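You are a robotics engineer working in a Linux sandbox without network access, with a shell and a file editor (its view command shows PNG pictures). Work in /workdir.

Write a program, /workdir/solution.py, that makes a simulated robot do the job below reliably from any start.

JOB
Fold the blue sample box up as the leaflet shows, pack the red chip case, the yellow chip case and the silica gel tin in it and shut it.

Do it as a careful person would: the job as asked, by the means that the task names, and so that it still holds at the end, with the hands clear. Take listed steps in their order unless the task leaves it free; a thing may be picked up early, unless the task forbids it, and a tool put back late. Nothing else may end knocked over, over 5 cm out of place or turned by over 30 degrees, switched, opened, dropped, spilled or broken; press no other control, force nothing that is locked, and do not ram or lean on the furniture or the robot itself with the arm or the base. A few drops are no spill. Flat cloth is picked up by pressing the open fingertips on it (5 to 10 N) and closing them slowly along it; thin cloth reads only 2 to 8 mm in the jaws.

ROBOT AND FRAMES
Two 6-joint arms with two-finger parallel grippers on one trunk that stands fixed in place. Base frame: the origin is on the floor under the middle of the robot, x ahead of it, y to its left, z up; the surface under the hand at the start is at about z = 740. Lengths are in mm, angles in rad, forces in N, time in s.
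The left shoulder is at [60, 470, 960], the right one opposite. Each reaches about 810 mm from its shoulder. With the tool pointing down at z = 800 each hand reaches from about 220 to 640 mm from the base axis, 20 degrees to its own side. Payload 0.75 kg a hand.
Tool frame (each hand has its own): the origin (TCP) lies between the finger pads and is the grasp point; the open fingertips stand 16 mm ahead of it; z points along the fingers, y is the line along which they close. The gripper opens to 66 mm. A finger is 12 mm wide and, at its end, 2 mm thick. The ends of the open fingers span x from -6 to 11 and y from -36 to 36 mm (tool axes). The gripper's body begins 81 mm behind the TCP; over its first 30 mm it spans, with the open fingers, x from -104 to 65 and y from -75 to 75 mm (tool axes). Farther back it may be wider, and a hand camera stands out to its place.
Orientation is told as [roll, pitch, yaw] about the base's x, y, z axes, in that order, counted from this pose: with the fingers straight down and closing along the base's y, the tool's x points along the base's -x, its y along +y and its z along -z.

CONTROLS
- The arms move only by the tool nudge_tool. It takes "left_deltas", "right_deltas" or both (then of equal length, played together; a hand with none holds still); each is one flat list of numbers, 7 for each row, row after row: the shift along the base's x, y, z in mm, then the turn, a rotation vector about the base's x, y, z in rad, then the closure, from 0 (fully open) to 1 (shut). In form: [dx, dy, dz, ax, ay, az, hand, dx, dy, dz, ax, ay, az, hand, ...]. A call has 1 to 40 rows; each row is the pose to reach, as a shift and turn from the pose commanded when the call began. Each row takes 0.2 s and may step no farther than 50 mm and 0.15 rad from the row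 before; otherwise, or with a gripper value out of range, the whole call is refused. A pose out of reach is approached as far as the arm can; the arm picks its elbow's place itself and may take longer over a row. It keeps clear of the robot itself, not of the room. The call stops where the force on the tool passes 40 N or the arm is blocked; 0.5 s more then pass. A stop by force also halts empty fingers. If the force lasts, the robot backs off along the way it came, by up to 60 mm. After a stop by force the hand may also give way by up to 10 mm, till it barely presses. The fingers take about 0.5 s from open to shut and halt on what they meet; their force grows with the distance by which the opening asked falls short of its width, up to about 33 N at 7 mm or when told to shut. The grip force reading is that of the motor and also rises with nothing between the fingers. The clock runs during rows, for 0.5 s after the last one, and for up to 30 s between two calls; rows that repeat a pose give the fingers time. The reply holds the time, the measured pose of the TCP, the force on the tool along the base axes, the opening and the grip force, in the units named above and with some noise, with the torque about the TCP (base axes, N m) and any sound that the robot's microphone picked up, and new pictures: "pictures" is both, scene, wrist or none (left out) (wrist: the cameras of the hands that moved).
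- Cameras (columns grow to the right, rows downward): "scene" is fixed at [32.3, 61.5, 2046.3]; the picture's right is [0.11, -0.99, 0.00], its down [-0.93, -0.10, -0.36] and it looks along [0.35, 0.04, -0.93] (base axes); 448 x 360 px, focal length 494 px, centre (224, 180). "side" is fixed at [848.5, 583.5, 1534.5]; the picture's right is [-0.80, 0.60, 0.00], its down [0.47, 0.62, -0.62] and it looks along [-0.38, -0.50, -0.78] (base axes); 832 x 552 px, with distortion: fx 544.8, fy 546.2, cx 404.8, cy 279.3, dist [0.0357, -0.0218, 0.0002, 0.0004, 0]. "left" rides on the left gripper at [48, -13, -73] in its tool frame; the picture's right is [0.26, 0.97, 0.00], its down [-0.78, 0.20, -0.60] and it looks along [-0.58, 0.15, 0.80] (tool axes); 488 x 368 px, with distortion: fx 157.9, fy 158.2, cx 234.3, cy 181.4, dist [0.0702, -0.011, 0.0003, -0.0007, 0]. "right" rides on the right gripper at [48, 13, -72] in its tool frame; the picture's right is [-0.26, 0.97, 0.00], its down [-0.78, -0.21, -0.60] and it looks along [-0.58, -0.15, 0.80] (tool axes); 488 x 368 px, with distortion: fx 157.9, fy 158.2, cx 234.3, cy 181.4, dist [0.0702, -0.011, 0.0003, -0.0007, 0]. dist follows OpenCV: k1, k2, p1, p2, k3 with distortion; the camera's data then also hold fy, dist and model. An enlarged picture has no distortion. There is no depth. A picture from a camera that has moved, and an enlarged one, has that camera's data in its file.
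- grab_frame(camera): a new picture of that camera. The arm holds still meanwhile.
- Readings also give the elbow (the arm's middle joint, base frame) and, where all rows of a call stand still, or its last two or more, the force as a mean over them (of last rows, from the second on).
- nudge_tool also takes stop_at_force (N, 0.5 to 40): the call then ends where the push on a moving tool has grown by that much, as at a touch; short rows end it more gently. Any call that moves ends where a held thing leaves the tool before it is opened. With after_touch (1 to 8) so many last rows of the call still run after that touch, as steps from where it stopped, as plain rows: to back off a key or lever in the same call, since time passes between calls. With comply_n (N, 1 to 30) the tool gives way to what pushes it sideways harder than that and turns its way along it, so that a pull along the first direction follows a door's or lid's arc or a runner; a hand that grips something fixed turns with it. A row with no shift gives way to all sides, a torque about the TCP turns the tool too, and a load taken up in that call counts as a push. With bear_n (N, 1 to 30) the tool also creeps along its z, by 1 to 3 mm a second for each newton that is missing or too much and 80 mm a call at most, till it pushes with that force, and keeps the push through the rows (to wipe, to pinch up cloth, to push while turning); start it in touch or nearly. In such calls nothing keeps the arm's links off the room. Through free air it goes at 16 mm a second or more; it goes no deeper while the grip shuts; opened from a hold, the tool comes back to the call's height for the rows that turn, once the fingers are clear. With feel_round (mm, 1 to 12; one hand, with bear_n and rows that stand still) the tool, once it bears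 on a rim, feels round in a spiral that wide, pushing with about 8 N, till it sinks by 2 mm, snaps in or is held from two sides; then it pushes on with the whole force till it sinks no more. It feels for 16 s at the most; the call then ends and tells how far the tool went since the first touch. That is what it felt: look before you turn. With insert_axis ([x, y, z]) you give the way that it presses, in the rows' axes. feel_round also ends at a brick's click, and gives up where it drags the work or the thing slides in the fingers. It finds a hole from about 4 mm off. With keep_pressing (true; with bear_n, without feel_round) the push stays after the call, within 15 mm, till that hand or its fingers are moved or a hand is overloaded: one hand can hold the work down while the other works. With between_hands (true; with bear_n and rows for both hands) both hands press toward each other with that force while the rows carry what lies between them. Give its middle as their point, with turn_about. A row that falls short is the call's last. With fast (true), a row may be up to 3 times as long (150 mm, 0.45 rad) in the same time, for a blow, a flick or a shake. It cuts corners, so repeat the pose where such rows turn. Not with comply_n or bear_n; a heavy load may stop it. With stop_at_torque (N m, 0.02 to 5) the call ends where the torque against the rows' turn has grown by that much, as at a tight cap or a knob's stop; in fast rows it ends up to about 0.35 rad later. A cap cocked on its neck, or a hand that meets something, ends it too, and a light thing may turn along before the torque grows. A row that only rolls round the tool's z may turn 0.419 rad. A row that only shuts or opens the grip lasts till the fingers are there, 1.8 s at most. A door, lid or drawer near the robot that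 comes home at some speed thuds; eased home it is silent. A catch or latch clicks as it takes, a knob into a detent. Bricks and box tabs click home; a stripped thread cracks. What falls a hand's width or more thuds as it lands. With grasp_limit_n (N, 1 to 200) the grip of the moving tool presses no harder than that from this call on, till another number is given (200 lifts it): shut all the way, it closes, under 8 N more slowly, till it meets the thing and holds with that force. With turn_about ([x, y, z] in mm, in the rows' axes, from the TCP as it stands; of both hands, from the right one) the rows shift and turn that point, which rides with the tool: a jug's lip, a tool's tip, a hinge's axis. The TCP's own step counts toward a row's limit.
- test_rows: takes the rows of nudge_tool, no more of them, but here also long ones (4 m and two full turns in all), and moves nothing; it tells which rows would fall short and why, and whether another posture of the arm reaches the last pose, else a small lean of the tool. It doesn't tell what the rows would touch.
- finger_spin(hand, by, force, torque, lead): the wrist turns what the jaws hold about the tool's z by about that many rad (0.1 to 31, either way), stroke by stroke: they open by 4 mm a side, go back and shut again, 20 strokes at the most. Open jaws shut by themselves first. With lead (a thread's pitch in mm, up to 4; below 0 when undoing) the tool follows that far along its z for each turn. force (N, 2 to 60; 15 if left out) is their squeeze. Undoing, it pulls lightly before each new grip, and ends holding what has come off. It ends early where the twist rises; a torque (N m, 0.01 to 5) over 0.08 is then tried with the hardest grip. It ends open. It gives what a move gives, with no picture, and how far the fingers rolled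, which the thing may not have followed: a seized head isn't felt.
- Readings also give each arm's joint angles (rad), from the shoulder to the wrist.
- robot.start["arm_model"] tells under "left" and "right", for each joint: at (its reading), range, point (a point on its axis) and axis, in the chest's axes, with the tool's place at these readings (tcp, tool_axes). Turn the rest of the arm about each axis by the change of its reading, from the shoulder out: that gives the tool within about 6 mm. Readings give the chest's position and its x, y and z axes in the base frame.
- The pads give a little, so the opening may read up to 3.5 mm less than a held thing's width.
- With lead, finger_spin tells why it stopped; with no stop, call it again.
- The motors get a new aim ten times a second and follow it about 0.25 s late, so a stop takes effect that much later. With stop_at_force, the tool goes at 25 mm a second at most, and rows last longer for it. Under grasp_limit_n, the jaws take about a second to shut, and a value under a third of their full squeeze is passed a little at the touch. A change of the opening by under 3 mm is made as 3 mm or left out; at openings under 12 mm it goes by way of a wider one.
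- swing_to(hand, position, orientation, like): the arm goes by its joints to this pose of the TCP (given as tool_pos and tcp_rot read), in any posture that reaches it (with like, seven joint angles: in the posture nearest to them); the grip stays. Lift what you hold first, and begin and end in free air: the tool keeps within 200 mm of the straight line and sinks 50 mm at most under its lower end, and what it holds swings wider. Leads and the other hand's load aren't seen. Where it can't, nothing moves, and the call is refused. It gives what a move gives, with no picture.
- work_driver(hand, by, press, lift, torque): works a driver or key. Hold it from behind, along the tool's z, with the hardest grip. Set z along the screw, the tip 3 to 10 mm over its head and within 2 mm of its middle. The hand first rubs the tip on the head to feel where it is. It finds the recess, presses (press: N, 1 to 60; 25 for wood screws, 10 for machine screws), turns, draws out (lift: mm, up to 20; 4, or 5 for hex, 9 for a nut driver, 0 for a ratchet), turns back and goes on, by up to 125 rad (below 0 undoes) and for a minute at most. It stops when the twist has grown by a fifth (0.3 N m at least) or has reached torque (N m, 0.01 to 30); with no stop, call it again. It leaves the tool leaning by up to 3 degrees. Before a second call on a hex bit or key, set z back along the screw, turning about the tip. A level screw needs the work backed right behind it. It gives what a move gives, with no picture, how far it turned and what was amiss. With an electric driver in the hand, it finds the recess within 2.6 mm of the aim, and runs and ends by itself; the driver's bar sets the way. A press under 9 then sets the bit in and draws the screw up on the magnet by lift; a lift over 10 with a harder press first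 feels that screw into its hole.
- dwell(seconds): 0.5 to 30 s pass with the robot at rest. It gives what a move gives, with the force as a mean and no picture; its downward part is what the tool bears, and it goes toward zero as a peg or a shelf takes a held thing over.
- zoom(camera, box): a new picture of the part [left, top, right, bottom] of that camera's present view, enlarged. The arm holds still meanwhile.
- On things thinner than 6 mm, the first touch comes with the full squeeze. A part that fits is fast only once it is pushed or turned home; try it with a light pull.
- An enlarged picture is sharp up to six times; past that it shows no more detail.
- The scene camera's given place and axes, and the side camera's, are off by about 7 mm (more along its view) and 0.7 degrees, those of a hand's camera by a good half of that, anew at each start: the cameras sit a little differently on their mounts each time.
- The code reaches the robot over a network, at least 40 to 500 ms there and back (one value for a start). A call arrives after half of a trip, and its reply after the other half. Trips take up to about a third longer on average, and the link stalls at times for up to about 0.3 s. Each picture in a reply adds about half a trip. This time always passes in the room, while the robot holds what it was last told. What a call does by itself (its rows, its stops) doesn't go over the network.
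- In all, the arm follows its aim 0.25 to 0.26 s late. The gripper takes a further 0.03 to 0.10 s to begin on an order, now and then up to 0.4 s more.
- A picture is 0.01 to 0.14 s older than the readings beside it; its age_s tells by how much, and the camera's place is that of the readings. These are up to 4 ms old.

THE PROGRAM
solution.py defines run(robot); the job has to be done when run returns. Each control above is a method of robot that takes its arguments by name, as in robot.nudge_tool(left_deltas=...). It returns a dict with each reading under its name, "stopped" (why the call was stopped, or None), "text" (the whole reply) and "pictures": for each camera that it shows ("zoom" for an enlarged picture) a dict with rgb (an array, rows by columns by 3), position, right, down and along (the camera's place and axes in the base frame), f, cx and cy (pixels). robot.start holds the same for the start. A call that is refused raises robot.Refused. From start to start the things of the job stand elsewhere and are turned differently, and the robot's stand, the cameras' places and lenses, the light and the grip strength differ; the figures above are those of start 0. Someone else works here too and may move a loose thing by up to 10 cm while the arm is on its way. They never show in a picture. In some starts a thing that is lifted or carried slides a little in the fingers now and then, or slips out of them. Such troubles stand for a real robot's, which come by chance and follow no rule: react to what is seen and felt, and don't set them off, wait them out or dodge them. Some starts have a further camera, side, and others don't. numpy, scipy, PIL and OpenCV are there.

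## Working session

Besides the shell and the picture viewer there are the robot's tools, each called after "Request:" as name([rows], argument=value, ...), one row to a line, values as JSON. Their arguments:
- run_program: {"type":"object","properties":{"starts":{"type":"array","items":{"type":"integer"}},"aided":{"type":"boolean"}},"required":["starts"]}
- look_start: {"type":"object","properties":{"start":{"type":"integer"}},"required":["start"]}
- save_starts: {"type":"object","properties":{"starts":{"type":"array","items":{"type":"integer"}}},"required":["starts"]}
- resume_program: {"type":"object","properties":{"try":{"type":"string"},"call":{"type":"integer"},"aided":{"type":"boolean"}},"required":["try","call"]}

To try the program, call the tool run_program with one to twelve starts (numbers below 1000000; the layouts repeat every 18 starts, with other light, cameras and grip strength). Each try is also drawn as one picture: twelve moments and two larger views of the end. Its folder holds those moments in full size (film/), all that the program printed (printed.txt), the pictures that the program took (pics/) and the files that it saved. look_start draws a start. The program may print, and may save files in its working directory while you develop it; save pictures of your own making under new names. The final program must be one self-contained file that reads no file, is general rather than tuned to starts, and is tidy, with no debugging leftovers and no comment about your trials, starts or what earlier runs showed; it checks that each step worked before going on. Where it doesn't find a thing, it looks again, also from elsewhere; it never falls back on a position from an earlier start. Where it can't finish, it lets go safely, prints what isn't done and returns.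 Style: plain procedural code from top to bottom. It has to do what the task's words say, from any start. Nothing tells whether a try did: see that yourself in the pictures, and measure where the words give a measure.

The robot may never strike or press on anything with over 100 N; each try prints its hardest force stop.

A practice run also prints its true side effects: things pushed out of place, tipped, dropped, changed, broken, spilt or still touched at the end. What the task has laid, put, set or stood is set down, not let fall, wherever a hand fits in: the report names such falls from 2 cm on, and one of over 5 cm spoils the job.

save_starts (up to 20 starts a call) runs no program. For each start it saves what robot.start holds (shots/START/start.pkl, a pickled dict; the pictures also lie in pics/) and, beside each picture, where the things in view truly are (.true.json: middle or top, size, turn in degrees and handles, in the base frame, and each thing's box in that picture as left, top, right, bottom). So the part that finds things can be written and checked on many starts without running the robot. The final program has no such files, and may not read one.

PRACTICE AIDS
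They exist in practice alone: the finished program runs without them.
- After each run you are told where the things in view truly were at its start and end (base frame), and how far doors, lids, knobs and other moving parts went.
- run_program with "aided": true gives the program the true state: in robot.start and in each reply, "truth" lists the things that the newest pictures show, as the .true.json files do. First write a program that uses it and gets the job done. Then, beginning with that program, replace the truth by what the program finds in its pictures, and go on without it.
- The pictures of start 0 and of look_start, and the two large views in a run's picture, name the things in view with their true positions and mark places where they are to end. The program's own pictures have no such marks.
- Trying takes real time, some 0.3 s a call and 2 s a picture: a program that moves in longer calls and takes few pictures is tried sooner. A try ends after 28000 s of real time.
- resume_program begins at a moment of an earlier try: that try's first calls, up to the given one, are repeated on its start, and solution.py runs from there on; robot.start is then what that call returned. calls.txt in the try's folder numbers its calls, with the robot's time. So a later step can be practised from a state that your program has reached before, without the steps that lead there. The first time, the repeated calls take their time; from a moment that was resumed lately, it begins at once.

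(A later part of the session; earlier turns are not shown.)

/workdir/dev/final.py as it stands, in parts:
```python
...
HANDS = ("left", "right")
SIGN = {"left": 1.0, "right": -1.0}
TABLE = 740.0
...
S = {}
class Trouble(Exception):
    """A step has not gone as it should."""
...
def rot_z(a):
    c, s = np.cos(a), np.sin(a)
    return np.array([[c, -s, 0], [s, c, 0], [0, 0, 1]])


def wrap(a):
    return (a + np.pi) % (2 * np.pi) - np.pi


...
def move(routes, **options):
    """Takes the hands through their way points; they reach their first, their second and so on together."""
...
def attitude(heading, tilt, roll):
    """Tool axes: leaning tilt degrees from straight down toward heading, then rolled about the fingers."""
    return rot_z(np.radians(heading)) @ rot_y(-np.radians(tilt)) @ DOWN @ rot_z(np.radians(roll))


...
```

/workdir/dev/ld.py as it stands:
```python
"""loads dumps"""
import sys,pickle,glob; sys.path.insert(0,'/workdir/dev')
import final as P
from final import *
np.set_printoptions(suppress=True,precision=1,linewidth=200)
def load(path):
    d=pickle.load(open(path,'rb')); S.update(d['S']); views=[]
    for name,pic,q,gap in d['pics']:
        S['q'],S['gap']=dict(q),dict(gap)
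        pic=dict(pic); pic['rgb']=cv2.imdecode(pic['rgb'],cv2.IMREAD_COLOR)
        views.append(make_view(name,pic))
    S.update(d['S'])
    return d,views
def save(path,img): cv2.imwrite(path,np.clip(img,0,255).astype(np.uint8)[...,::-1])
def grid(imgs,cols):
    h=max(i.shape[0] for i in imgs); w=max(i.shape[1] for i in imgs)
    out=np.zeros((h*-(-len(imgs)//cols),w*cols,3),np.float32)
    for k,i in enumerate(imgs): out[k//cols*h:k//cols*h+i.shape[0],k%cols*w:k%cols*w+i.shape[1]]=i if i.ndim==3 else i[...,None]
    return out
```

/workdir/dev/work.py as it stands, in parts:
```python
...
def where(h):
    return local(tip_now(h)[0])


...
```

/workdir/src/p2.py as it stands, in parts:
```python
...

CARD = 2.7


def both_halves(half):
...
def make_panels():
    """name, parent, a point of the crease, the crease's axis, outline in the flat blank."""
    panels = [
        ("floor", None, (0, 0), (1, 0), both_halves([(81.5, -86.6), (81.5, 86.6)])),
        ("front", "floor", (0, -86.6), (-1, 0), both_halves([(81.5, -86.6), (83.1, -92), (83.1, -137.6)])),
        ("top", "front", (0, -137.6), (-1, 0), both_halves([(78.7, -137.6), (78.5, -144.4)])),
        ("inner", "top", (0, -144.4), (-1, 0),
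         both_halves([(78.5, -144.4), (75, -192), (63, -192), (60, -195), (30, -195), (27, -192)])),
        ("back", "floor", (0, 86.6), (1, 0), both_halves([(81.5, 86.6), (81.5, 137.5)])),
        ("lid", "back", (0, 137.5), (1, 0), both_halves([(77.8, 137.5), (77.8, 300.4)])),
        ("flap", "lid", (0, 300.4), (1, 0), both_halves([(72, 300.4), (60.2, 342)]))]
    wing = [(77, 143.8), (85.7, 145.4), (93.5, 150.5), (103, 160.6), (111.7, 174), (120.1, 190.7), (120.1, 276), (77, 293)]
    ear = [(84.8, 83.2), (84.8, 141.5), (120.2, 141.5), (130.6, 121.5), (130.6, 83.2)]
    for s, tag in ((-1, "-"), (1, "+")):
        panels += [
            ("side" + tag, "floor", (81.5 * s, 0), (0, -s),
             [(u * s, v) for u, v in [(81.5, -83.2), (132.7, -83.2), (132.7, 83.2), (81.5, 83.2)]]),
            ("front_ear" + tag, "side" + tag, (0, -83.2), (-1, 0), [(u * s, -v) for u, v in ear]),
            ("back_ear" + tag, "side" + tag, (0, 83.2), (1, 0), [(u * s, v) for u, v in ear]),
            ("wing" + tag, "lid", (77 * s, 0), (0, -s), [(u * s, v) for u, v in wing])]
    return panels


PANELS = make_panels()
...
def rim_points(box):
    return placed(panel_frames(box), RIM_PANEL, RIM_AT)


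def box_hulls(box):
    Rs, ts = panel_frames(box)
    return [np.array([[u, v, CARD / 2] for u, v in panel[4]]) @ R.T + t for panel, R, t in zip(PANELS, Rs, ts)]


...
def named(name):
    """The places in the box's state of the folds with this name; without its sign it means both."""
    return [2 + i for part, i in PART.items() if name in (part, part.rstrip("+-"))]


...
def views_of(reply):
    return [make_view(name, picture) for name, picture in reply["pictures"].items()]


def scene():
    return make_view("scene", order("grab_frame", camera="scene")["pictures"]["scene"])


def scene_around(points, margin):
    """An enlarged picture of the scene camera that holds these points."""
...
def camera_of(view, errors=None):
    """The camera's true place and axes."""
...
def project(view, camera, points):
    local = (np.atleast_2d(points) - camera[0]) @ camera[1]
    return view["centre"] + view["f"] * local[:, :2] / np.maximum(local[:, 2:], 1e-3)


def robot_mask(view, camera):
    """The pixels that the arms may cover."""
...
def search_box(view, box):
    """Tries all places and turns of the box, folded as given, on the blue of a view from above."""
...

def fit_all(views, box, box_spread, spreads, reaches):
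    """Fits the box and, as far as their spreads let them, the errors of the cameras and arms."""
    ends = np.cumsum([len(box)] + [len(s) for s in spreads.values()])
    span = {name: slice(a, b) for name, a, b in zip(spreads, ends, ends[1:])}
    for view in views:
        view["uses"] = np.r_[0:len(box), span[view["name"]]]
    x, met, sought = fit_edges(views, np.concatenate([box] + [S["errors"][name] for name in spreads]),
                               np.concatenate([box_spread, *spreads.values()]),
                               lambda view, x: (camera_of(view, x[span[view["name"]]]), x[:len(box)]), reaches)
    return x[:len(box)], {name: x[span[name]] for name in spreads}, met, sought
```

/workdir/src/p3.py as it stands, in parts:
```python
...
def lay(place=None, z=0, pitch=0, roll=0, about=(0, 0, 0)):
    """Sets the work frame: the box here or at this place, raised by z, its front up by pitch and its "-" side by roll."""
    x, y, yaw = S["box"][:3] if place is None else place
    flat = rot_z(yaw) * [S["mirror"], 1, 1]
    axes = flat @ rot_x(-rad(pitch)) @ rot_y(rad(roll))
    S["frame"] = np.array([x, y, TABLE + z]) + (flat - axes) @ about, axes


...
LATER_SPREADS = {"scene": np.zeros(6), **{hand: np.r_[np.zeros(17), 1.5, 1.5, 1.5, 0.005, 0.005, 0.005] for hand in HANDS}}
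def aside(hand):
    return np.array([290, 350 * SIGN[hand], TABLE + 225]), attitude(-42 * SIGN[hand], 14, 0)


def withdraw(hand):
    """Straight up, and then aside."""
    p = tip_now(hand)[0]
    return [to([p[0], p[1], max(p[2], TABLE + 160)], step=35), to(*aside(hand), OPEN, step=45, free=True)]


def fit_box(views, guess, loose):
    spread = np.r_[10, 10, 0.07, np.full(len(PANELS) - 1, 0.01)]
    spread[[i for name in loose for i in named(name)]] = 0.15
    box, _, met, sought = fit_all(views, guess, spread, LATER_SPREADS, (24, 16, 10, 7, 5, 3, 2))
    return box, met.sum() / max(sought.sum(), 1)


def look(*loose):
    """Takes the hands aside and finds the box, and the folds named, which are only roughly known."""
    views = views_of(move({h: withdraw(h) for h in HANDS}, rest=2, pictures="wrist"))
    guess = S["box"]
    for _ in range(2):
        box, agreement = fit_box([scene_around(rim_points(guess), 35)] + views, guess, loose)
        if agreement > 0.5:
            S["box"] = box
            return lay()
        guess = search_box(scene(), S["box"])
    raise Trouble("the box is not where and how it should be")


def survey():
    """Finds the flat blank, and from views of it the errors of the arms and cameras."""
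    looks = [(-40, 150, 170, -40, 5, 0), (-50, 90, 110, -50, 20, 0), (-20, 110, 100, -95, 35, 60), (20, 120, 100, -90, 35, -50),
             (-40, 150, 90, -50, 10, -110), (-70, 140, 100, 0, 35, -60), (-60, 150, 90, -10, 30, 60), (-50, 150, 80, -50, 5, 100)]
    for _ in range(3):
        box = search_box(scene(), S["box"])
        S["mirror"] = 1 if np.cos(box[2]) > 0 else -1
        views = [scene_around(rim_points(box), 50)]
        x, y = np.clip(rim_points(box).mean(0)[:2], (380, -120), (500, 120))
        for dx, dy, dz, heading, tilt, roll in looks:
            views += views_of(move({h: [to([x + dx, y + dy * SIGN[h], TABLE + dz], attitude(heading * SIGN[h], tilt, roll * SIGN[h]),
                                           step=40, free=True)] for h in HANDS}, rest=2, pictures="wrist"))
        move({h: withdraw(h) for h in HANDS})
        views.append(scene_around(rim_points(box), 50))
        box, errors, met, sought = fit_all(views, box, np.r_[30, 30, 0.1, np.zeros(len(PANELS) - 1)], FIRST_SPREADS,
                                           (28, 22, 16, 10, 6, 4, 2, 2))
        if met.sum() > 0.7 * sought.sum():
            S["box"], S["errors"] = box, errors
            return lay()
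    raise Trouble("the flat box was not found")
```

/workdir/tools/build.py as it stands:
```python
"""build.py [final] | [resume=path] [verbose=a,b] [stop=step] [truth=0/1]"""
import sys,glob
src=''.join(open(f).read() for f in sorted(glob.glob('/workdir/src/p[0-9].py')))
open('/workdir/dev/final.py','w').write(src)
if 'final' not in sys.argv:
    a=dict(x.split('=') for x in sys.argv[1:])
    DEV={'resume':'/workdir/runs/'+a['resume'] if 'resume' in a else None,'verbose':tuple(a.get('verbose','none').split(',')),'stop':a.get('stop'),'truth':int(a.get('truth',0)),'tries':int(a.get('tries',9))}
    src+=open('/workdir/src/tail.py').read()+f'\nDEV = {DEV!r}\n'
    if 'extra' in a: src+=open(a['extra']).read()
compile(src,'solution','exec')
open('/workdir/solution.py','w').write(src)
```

View /workdir/view/a.png

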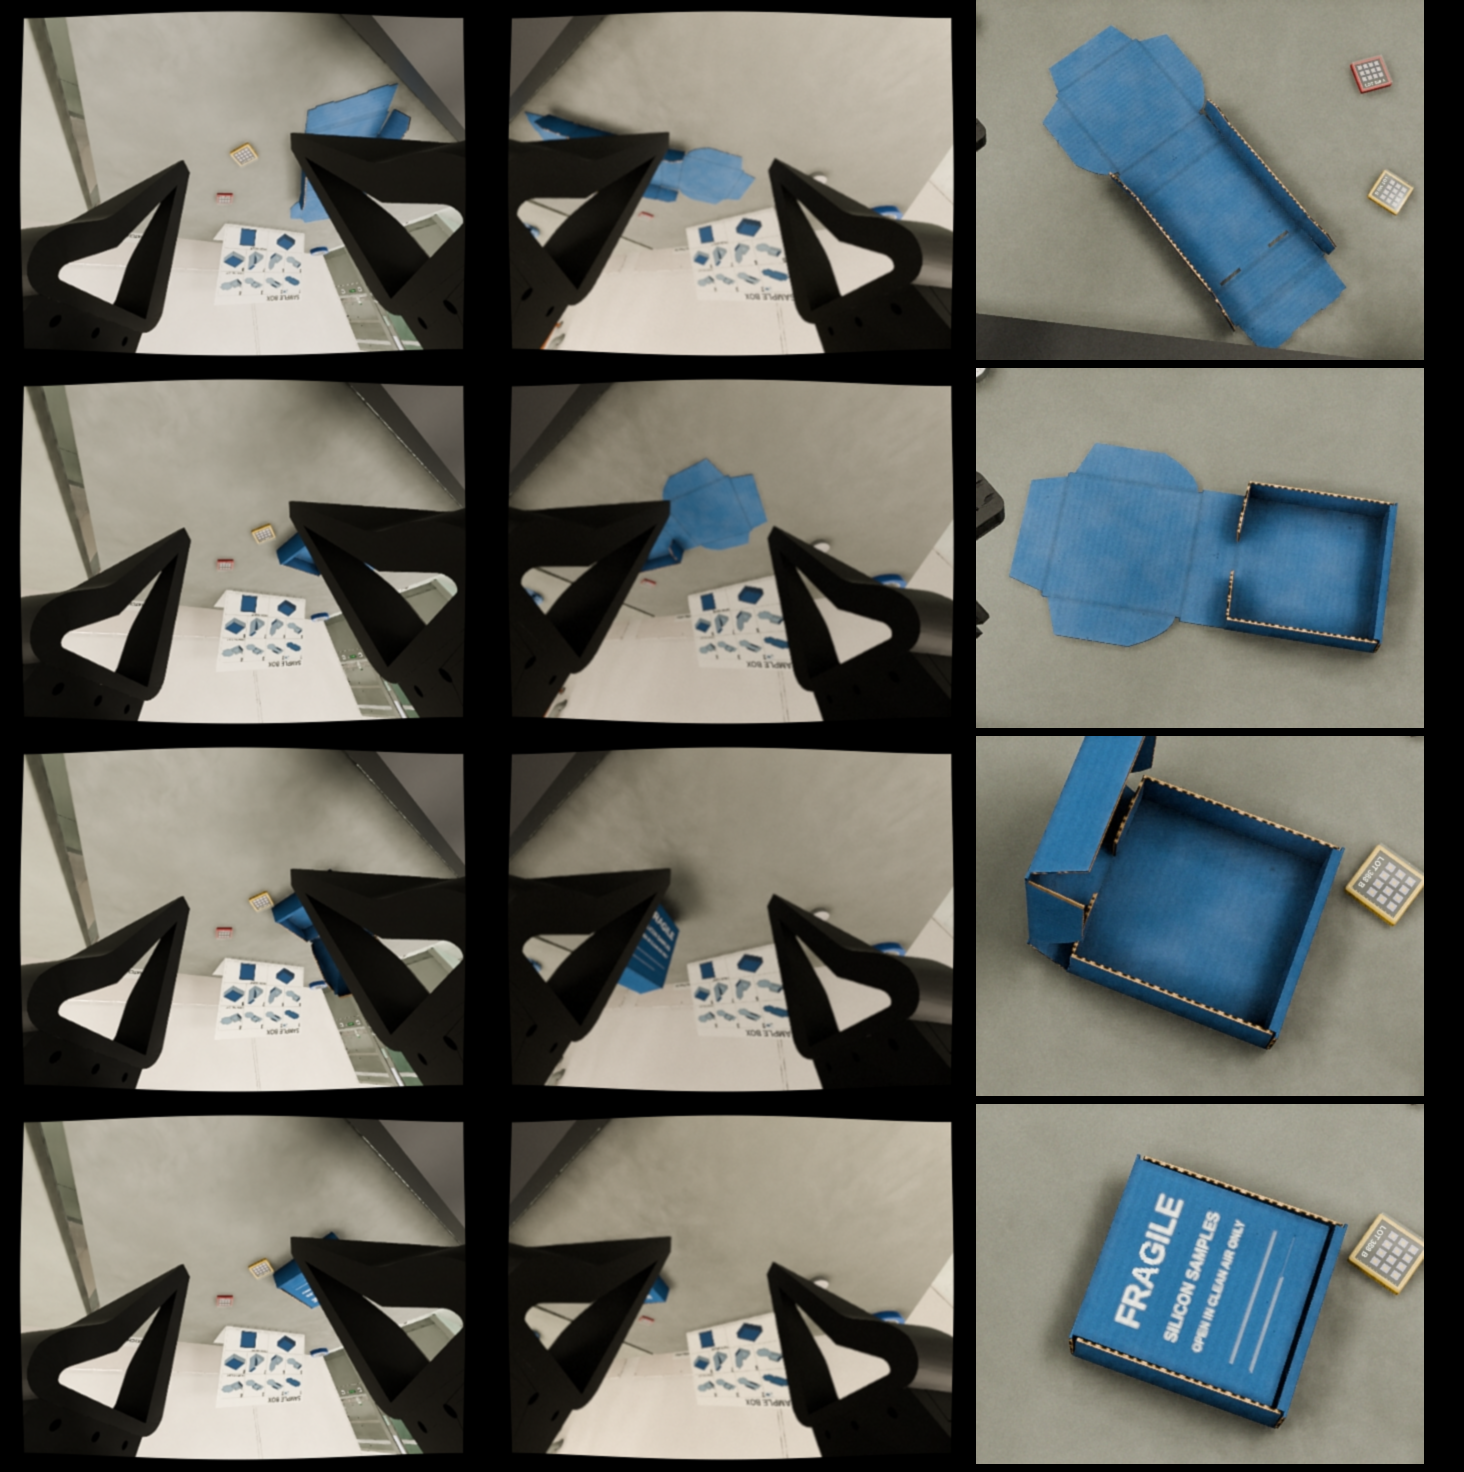

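```bash
cd /workdir && python3 - <<'E'
import re
p=open('src/p2.py').read()
new='''def likeness(view):
    """Gives a measure of how well a state of the box explains a view's blue and the brown cut edges within it."""
    camera = camera_of(view)
    tint = view["blue"] / (view["bright"] + 15)
    filled = cv2.morphologyEx(tint, cv2.MORPH_CLOSE, np.ones((9, 9), np.uint8))
    clear = (robot_mask(view, camera) == 0) & (view["bright"] > 6)
    area = (np.where(filled > 0.2, 1, -1) * clear).astype(np.float32)
    stripes = cv2.GaussianBlur(np.clip(0.8 - tint / np.maximum(filled, 0.2), 0, 1) * (area > 0), (0, 0), 1.5)

    def measure(hulls):
        drawn = np.zeros(area.shape, np.uint8)
        for hull in sorted(hulls, key=lambda hull: -np.linalg.norm(hull.mean(0) - camera[0])):
            outline = [np.round(8 * np.clip(project(view, camera, hull), -999, 999)).astype(np.int32)]
            cv2.fillPoly(drawn, outline, 1, shift=3)
            cv2.polylines(drawn, outline, True, 2, 2, shift=3)
        return area[drawn > 0].sum() + 6 * stripes[drawn == 2].sum()
    return measure


def search_folds(views, guess, loose):
    """Tries all angles of the loose folds, one by one, and small shifts of the whole box."""
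    measures, each = [likeness(view) for view in views], np.eye(len(guess))
    angles = rad(np.arange(-20, 150, 4))

    def score(box):
        hulls = box_hulls(box)
        return sum(measure(hulls) for measure in measures) - 100 * np.minimum(np.abs(box - guess)[3:], 0.5).sum()
    box = guess
    for _ in range(3):
        for i in loose:
            ways = [each[i]] + [each[i] - each[j] for j in loose if PANELS[j - 2][1] == PANELS[i - 2][0]]
            box = max([box] + [box + (angle - box[i]) * way for angle in angles for way in ways], key=score)
        for way in (3 * each[0], 3 * each[1], 0.02 * each[2]):
            box = max((box + k * way for k in range(-6, 7)), key=score)
    return box


def fit_all('''
p=p.replace('def fit_all(',new,1)
open('src/p2.py','w').write(p)
p=open('src/p3.py').read()
a=p.index('def fit_box('); b=p.index('def survey(')
p=p[:a]+'''def fit_box(views, guess, loose):
    loose = [i for name in loose for i in named(name)]
    spread = np.r_[5, 5, 0.04, np.full(len(PANELS) - 1, 0.01)]
    spread[loose] = 0.1
    box, _, met, sought = fit_all(views, search_folds(views, guess, loose), spread, LATER_SPREADS, (8, 6, 4, 3, 2))
    return box, met.sum() / max(sought.sum(), 1)


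def look(*loose):
    """Takes the hands aside and finds the box, and the folds named, which are only roughly known."""
    views = views_of(move({h: withdraw(h) for h in HANDS}, rest=2, pictures="wrist"))
    guess = S["box"]
    for tries_left in (3, 2, 1, 0):
        box, agreement = fit_box([scene_around(rim_points(guess), 45)] + views, guess, loose)
        settled = np.abs(rim_points(box) - rim_points(guess)).max() < 45
        if agreement > 0.5 and (settled or not tries_left):
            S["box"] = box
            return lay()
        guess = search_box(scene(), box) if agreement <= 0.5 and tries_left % 2 else box
    raise Trouble("the box is not where and how it should be")


'''+p[b:]
p=p.replace('attitude(-42 * SIGN[hand], 14, 0)','attitude(-70 * SIGN[hand], 8, 0)')
open('src/p3.py','w').write(p)
E
python3 tools/build.py final && cat > dev/t_look.py <<'E'
import sys; sys.path.insert(0,'/workdir/dev')
from ld import *
import time
SHORT = [p[0].replace("front_ear", "fe").replace("back_ear", "be").replace("side", "s").replace("wing", "w").replace("front", "fr").replace("inner", "in") for p in PANELS[1:]]
rng=np.random.default_rng(int(sys.argv[2]) if len(sys.argv)>2 else 0)
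for f in sorted(sum((glob.glob('/workdir/runs/'+g) for g in sys.argv[1].split(',')),[])):
    if 'survey' in f: continue
    d,V=load(f)
    if 'guess' not in d or d['truth'] is None: continue
    V=V[:3]; t=d['truth']; s=f.split('runs/')[1][:-4].replace('_start','s').replace('look_','')
    loose=d['loose']+(('flap',) if 'shut' in f and d['loose'] else ())
    for mode in ('guess','wrong'):
        g=d['guess'].copy(); t0=time.time()
        if mode=='wrong':
            for n in loose:
                for i in named(n): g[i]=np.clip(t[i]+rad(rng.uniform(-60,60)),rad(-10),rad(100))
            g[:3]=t[:3]+rng.normal(0,1,3)*[10,10,.05]
        box,a=fit_box(V,g,loose)
        e=box-t; e[2]=wrap(e[2])
        s+=f" | {a:.2f} {e[0]:.0f},{e[1]:.0f},{np.degrees(e[2]):.1f} "+" ".join(f"{n}:{x:+.0f}" for n,x in zip(SHORT,np.degrees(e[3:])) if abs(x)>3.5)
    print(s,f'{time.time()-t0:.0f}s',flush=True)
E
python3 dev/t_look.py '047*/look_0[2-6]*,049*/look_*,050*/look_*,051*/look_15*'
```

```text
047s0/02_crease_sides | 0.98 2,1,0.3  | 0.98 2,1,0.3  1s
047s0/03_press_sides | 0.93 3,-0,0.5 s-:+62 fe-:-10 | 0.89 2,0,0.4 fe-:+96 be-:+54 3s
047s0/04_press_sides | 0.87 3,0,-0.3 fe+:+95 | 0.86 3,1,-0.4 fe-:+96 3s
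047s0/05_fold_front_ears | 0.96 1,1,0.0  | 0.96 1,1,0.0  0s
047s0/06_fold_front_ears | 0.96 2,1,-0.0  | 0.96 2,1,-0.0  2s
049s0/03_press_sides | 0.96 2,1,-0.3  | 0.85 3,-0,0.0 fe+:+29 3s
049s0/04_fold_front_ears | 0.94 2,0,0.3  | 0.94 2,0,0.3  0s
049s0/05_fold_front_ears | 0.91 2,1,-0.1 fe-:+20 be+:-4 | 0.95 2,1,-0.0 be+:-4 2s
050s0/04_fold_front_ears | 0.93 2,1,0.1  | 0.93 2,1,0.1  0s
050s0/05_fold_front_ears | 0.97 3,1,-0.0  | 0.97 3,1,-0.0  2s
050s0/06_fold_back_ears | 0.94 3,0,0.5  | 0.94 3,0,0.5  2s
050s0/07_crease_front | 0.92 3,0,-0.3 top:+7 in:-8 | 0.91 3,0,-0.2 top:-13 in:+16 1s
050s0/08_roll_front | 0.97 3,1,0.4 fe+:-4 | 0.97 3,1,0.4 fe+:-4 1s
050s0/09_crease_back | 0.94 2,-0,0.1  | 0.95 2,0,0.2  1s
050s0/10_crease_flap | 0.92 2,0,0.2  | 0.93 2,0,0.1  1s
050s0/11_crease_wings | 0.82 2,1,-0.1  | 0.82 2,1,-0.0  0s
050s0/12_crease_wings | 0.78 3,0,0.5 back:+8 lid:-8 | 0.80 3,0,0.5 back:+14 lid:-16 w+:+4 2s
050s0/13_press_wings | 0.79 3,1,0.4  | 0.74 4,1,0.5 back:-7 lid:+10 w+:+16 2s
050s0/14_shut_lid | 0.91 2,0,0.4  | 0.91 2,0,0.4  0s
050s0/15_shut_lid | 0.90 2,0,-0.2 back:-7 lid:+8 | 0.73 3,4,-0.2 be+:-4 2s
051s0/15_shut_lid | 0.90 3,7,0.3 back:+22 lid:-25 | 0.89 3,7,0.3 back:+6 lid:-7 flap:-19 2s
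```

```bash
cd /workdir && python3 - <<'E'
p=open('src/p2.py').read()
p=p.replace('''    stripes = cv2.GaussianBlur(np.clip(0.8 - tint / np.maximum(filled, 0.2), 0, 1) * (area > 0), (0, 0), 1.5)
''','''    stripes = cv2.GaussianBlur(np.clip((np.minimum(filled, 0.6 * filled) - tint - 0.08) / 0.3, 0, 1) * clear, (0, 0), 1.5)
''')
p=p.replace('''    angles = rad(np.arange(-20, 150, 4))

    def score(box):
        hulls = box_hulls(box)
        return sum(measure(hulls) for measure in measures) - 100 * np.minimum(np.abs(box - guess)[3:], 0.5).sum()
''','''    angles, most = rad(np.arange(-20, 101, 4)), rad([92 if panel[0] == "back" else 110 for panel in PANELS[1:]])

    def score(box):
        hulls = box_hulls(box)
        return (sum(measure(hulls) for measure in measures) - 100 * np.minimum(np.abs(box - guess)[3:], 0.5).sum()
                - 1e5 * np.maximum(box[3:] - most, 0).sum())
''')
open('src/p2.py','w').write(p)
E
python3 tools/build.py final; python3 dev/t_look.py '047*/look_0[2-6]*,049*/look_*,050*/look_*,051*/look_15*' | grep -v '|.*  |.*  [0-9]s'
```

```text
047s0/03_press_sides | 0.93 2,1,0.4 fe-:+94 | 0.92 2,0,0.4 fe-:+96 2s
047s0/04_press_sides | 0.86 3,0,-0.3 fe+:+95 | 0.89 2,1,-0.4  2s
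049s0/03_press_sides | 0.96 2,1,-0.3  | 0.95 2,1,-0.3 fe+:+28 2s
049s0/05_fold_front_ears | 0.91 2,1,-0.1 fe-:+90 be+:-4 | 0.95 2,1,-0.0 be+:-4 1s
050s0/07_crease_front | 0.92 3,0,-0.3 top:+4 in:-4 | 0.91 3,0,-0.3 top:+7 in:-5 1s
050s0/08_roll_front | 0.97 3,1,0.4 fe+:-4 | 0.97 3,1,0.4 fe+:-4 1s
050s0/12_crease_wings | 0.81 3,0,0.5 back:+11 lid:-12 | 0.81 3,0,0.5 back:+13 lid:-15 1s
050s0/15_shut_lid | 0.90 2,0,-0.2 back:-7 lid:+8 | 0.73 3,4,-0.2 be+:-4 1s
051s0/15_shut_lid | 0.85 2,1,0.3 be+:-4 | 0.89 3,7,0.3 back:+6 lid:-7 flap:-18 1s
```

```bash
cd /workdir && python3 - <<'E'
import sys; sys.path.insert(0,'/workdir/dev')
from ld import *
ims=[]
for f,name in (('047_start0/look_03*','front_ear-'),('049_start0/look_05*','front_ear-')):
    d,V=load(glob.glob('/workdir/runs/'+f)[0]); v=V[2]
    t=d['truth'].copy(); t[:3]+=[2,1,0]
    tint = v["blue"] / (v["bright"] + 15); filled = cv2.morphologyEx(tint, cv2.MORPH_CLOSE, np.ones((9, 9), np.uint8))
    st=cv2.GaussianBlur(np.clip((np.minimum(filled, 0.6 * filled) - tint - 0.08) / 0.3, 0, 1) , (0, 0), 1.5)
    im=v['rgb'].copy()
    for h in box_hulls(t): cv2.polylines(im,[np.round(project(v,camera_of(v),h)).astype(np.int32)],True,(255,0,0),1)
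    ims+=[v['rgb'],im,st*255]
    for vv in V:
        m=likeness(vv); r=[]
        for a in range(-20,101,10):
            b=t.copy(); b[named(name)]=rad(a); r.append(m(box_hulls(b)))
        print(vv['name'],np.degrees(t[named(name)]),(np.array(r)-r[0]).round())
save('/workdir/view/a.png',grid(ims,3))
E
```

```text
right [-5.7] [  0.  90. 180.  93.  46.  43.  43.  43.  43.  43.  43.  43.  43.]
left [-5.7] [0. 8. 8. 8. 8. 8. 8. 8. 8. 8. 8. 8. 8.]
scene [-5.7] [  0. 110. 119. 120. 117. 117. 116. 116. 117. 118. 159. 334. 176.]
right [1.8] [0. 0. 0. 0. 0. 0. 0. 0. 0. 0. 0. 0. 0.]
left [1.8] [0. 0. 0. 0. 0. 0. 0. 0. 0. 0. 0. 0. 0.]
scene [1.8] [  0. 220. 560. 472. 415. 323. 268. 216. 209. 208. 205. 239. 331.]
```

View /workdir/view/a.png

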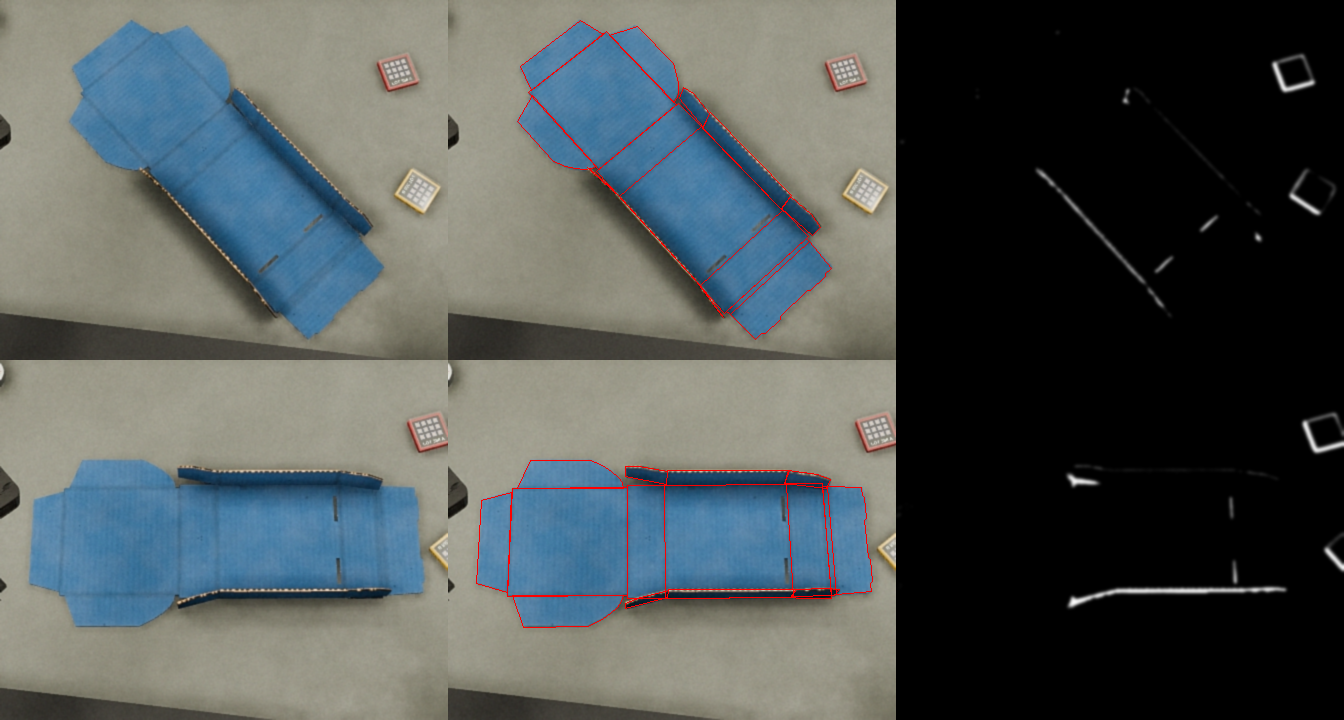

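```bash
cd /workdir && python3 - <<'E'
p=open('src/p2.py').read()
p=p.replace('''    area = (np.where(filled > 0.2, 1, -1) * clear).astype(np.float32)
''','''    area = (np.where(cv2.dilate(filled, np.ones((3, 3), np.uint8)) > 0.3, 1, -1) * clear).astype(np.float32)
''')
p=p.replace('''    def measure(hulls):
        drawn = np.zeros(area.shape, np.uint8)
        for hull in sorted(hulls, key=lambda hull: -np.linalg.norm(hull.mean(0) - camera[0])):
            outline = [np.round(8 * np.clip(project(view, camera, hull), -999, 999)).astype(np.int32)]
            cv2.fillPoly(drawn, outline, 1, shift=3)
            cv2.polylines(drawn, outline, True, 2, 2, shift=3)
''','''    def pixels(points):
        return [np.round(8 * np.clip(project(view, camera, points), -999, 999)).astype(np.int32)]

    def measure(hulls, slots):
        drawn = np.zeros(area.shape, np.uint8)
        for hull in sorted(hulls, key=lambda hull: -np.linalg.norm(hull.mean(0) - camera[0])):
            cv2.fillPoly(drawn, pixels(hull), 1, shift=3)
            cv2.polylines(drawn, pixels(hull), True, 2, 2, shift=3)
        for slot in slots:
            cv2.polylines(drawn, pixels(slot), False, 2, 6, shift=3)
''')
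p=p.replace('''        hulls = box_hulls(box)
        return (sum(measure(hulls) for''','''        hulls, slots = box_hulls(box), SLOTS @ rot_z(box[2]).T + [*box[:2], TABLE]
        return (sum(measure(hulls, slots) for''')
p=p.replace('''CARD = 2.7
''','''CARD = 2.7
SLOTS = np.array([[(27 * s, -78, CARD), (63 * s, -78, CARD)] for s in (-1, 1)])
''')
open('src/p2.py','w').write(p)
E
python3 tools/build.py final; for k in 0 1; do python3 dev/t_look.py '047*/look_0[2-6]*,049*/look_*,050*/look_*,051*/look_15*' $k | grep -v '|.*  |.*  [0-9]s'; done
```

```text
047s0/03_press_sides | 0.95 2,1,0.4  | 0.95 2,0,0.4 be-:+4 3s
047s0/04_press_sides | 0.86 4,-0,-0.1 fe+:+95 | 0.89 2,1,-0.4  3s
049s0/03_press_sides | 0.95 2,1,-0.3  | 0.95 2,1,-0.3 fe+:+28 3s
049s0/05_fold_front_ears | 0.92 2,1,-0.1 fe-:+34 be+:-4 | 0.95 2,1,-0.0 be+:-4 2s
050s0/05_fold_front_ears | 0.97 3,1,-0.0  | 0.95 3,1,-0.0 fe+:-69 2s
050s0/07_crease_front | 0.92 3,0,-0.3  | 0.91 3,0,-0.2 top:+4 2s
050s0/08_roll_front | 0.97 3,1,0.4 fe+:-4 | 0.97 3,1,0.4 fe+:-4 1s
050s0/12_crease_wings | 0.80 3,0,0.5 back:+13 lid:-15 | 0.81 3,0,0.5 back:+12 lid:-14 2s
050s0/13_press_wings | 0.79 3,1,0.5 lid:+4 | 0.79 3,1,0.5 back:-5 lid:+7 2s
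050s0/15_shut_lid | 0.90 2,0,-0.2 back:-9 lid:+11 | 0.73 3,4,-0.2 be+:-4 2s
051s0/15_shut_lid | 0.79 2,1,0.3 flap:-25 be+:-4 | 0.89 3,7,0.3 back:+6 lid:-7 flap:-19 2s
047s0/04_press_sides | 0.86 4,-0,-0.1 fe+:+95 | 0.89 3,1,-0.4  3s
049s0/05_fold_front_ears | 0.92 2,1,-0.1 fe-:+34 be+:-4 | 0.95 2,1,-0.0 be+:-4 2s
050s0/07_crease_front | 0.92 3,0,-0.3  | 0.91 3,0,-0.3 top:-4 1s
050s0/08_roll_front | 0.97 3,1,0.4 fe+:-4 | 0.97 2,1,0.4 fe+:-4 1s
050s0/12_crease_wings | 0.80 3,0,0.5 back:+13 lid:-15 | 0.81 3,0,0.5 back:+12 lid:-14 w+:+4 2s
050s0/13_press_wings | 0.79 3,1,0.5 lid:+4 | 0.79 3,1,0.5 back:-4 lid:+5 2s
050s0/15_shut_lid | 0.90 2,0,-0.2 back:-9 lid:+11 | 0.89 2,0,-0.2 back:-8 lid:+10 2s
051s0/15_shut_lid | 0.79 2,1,0.3 flap:-25 be+:-4 | 0.85 2,1,0.3 flap:+10 be+:-4 2s
```

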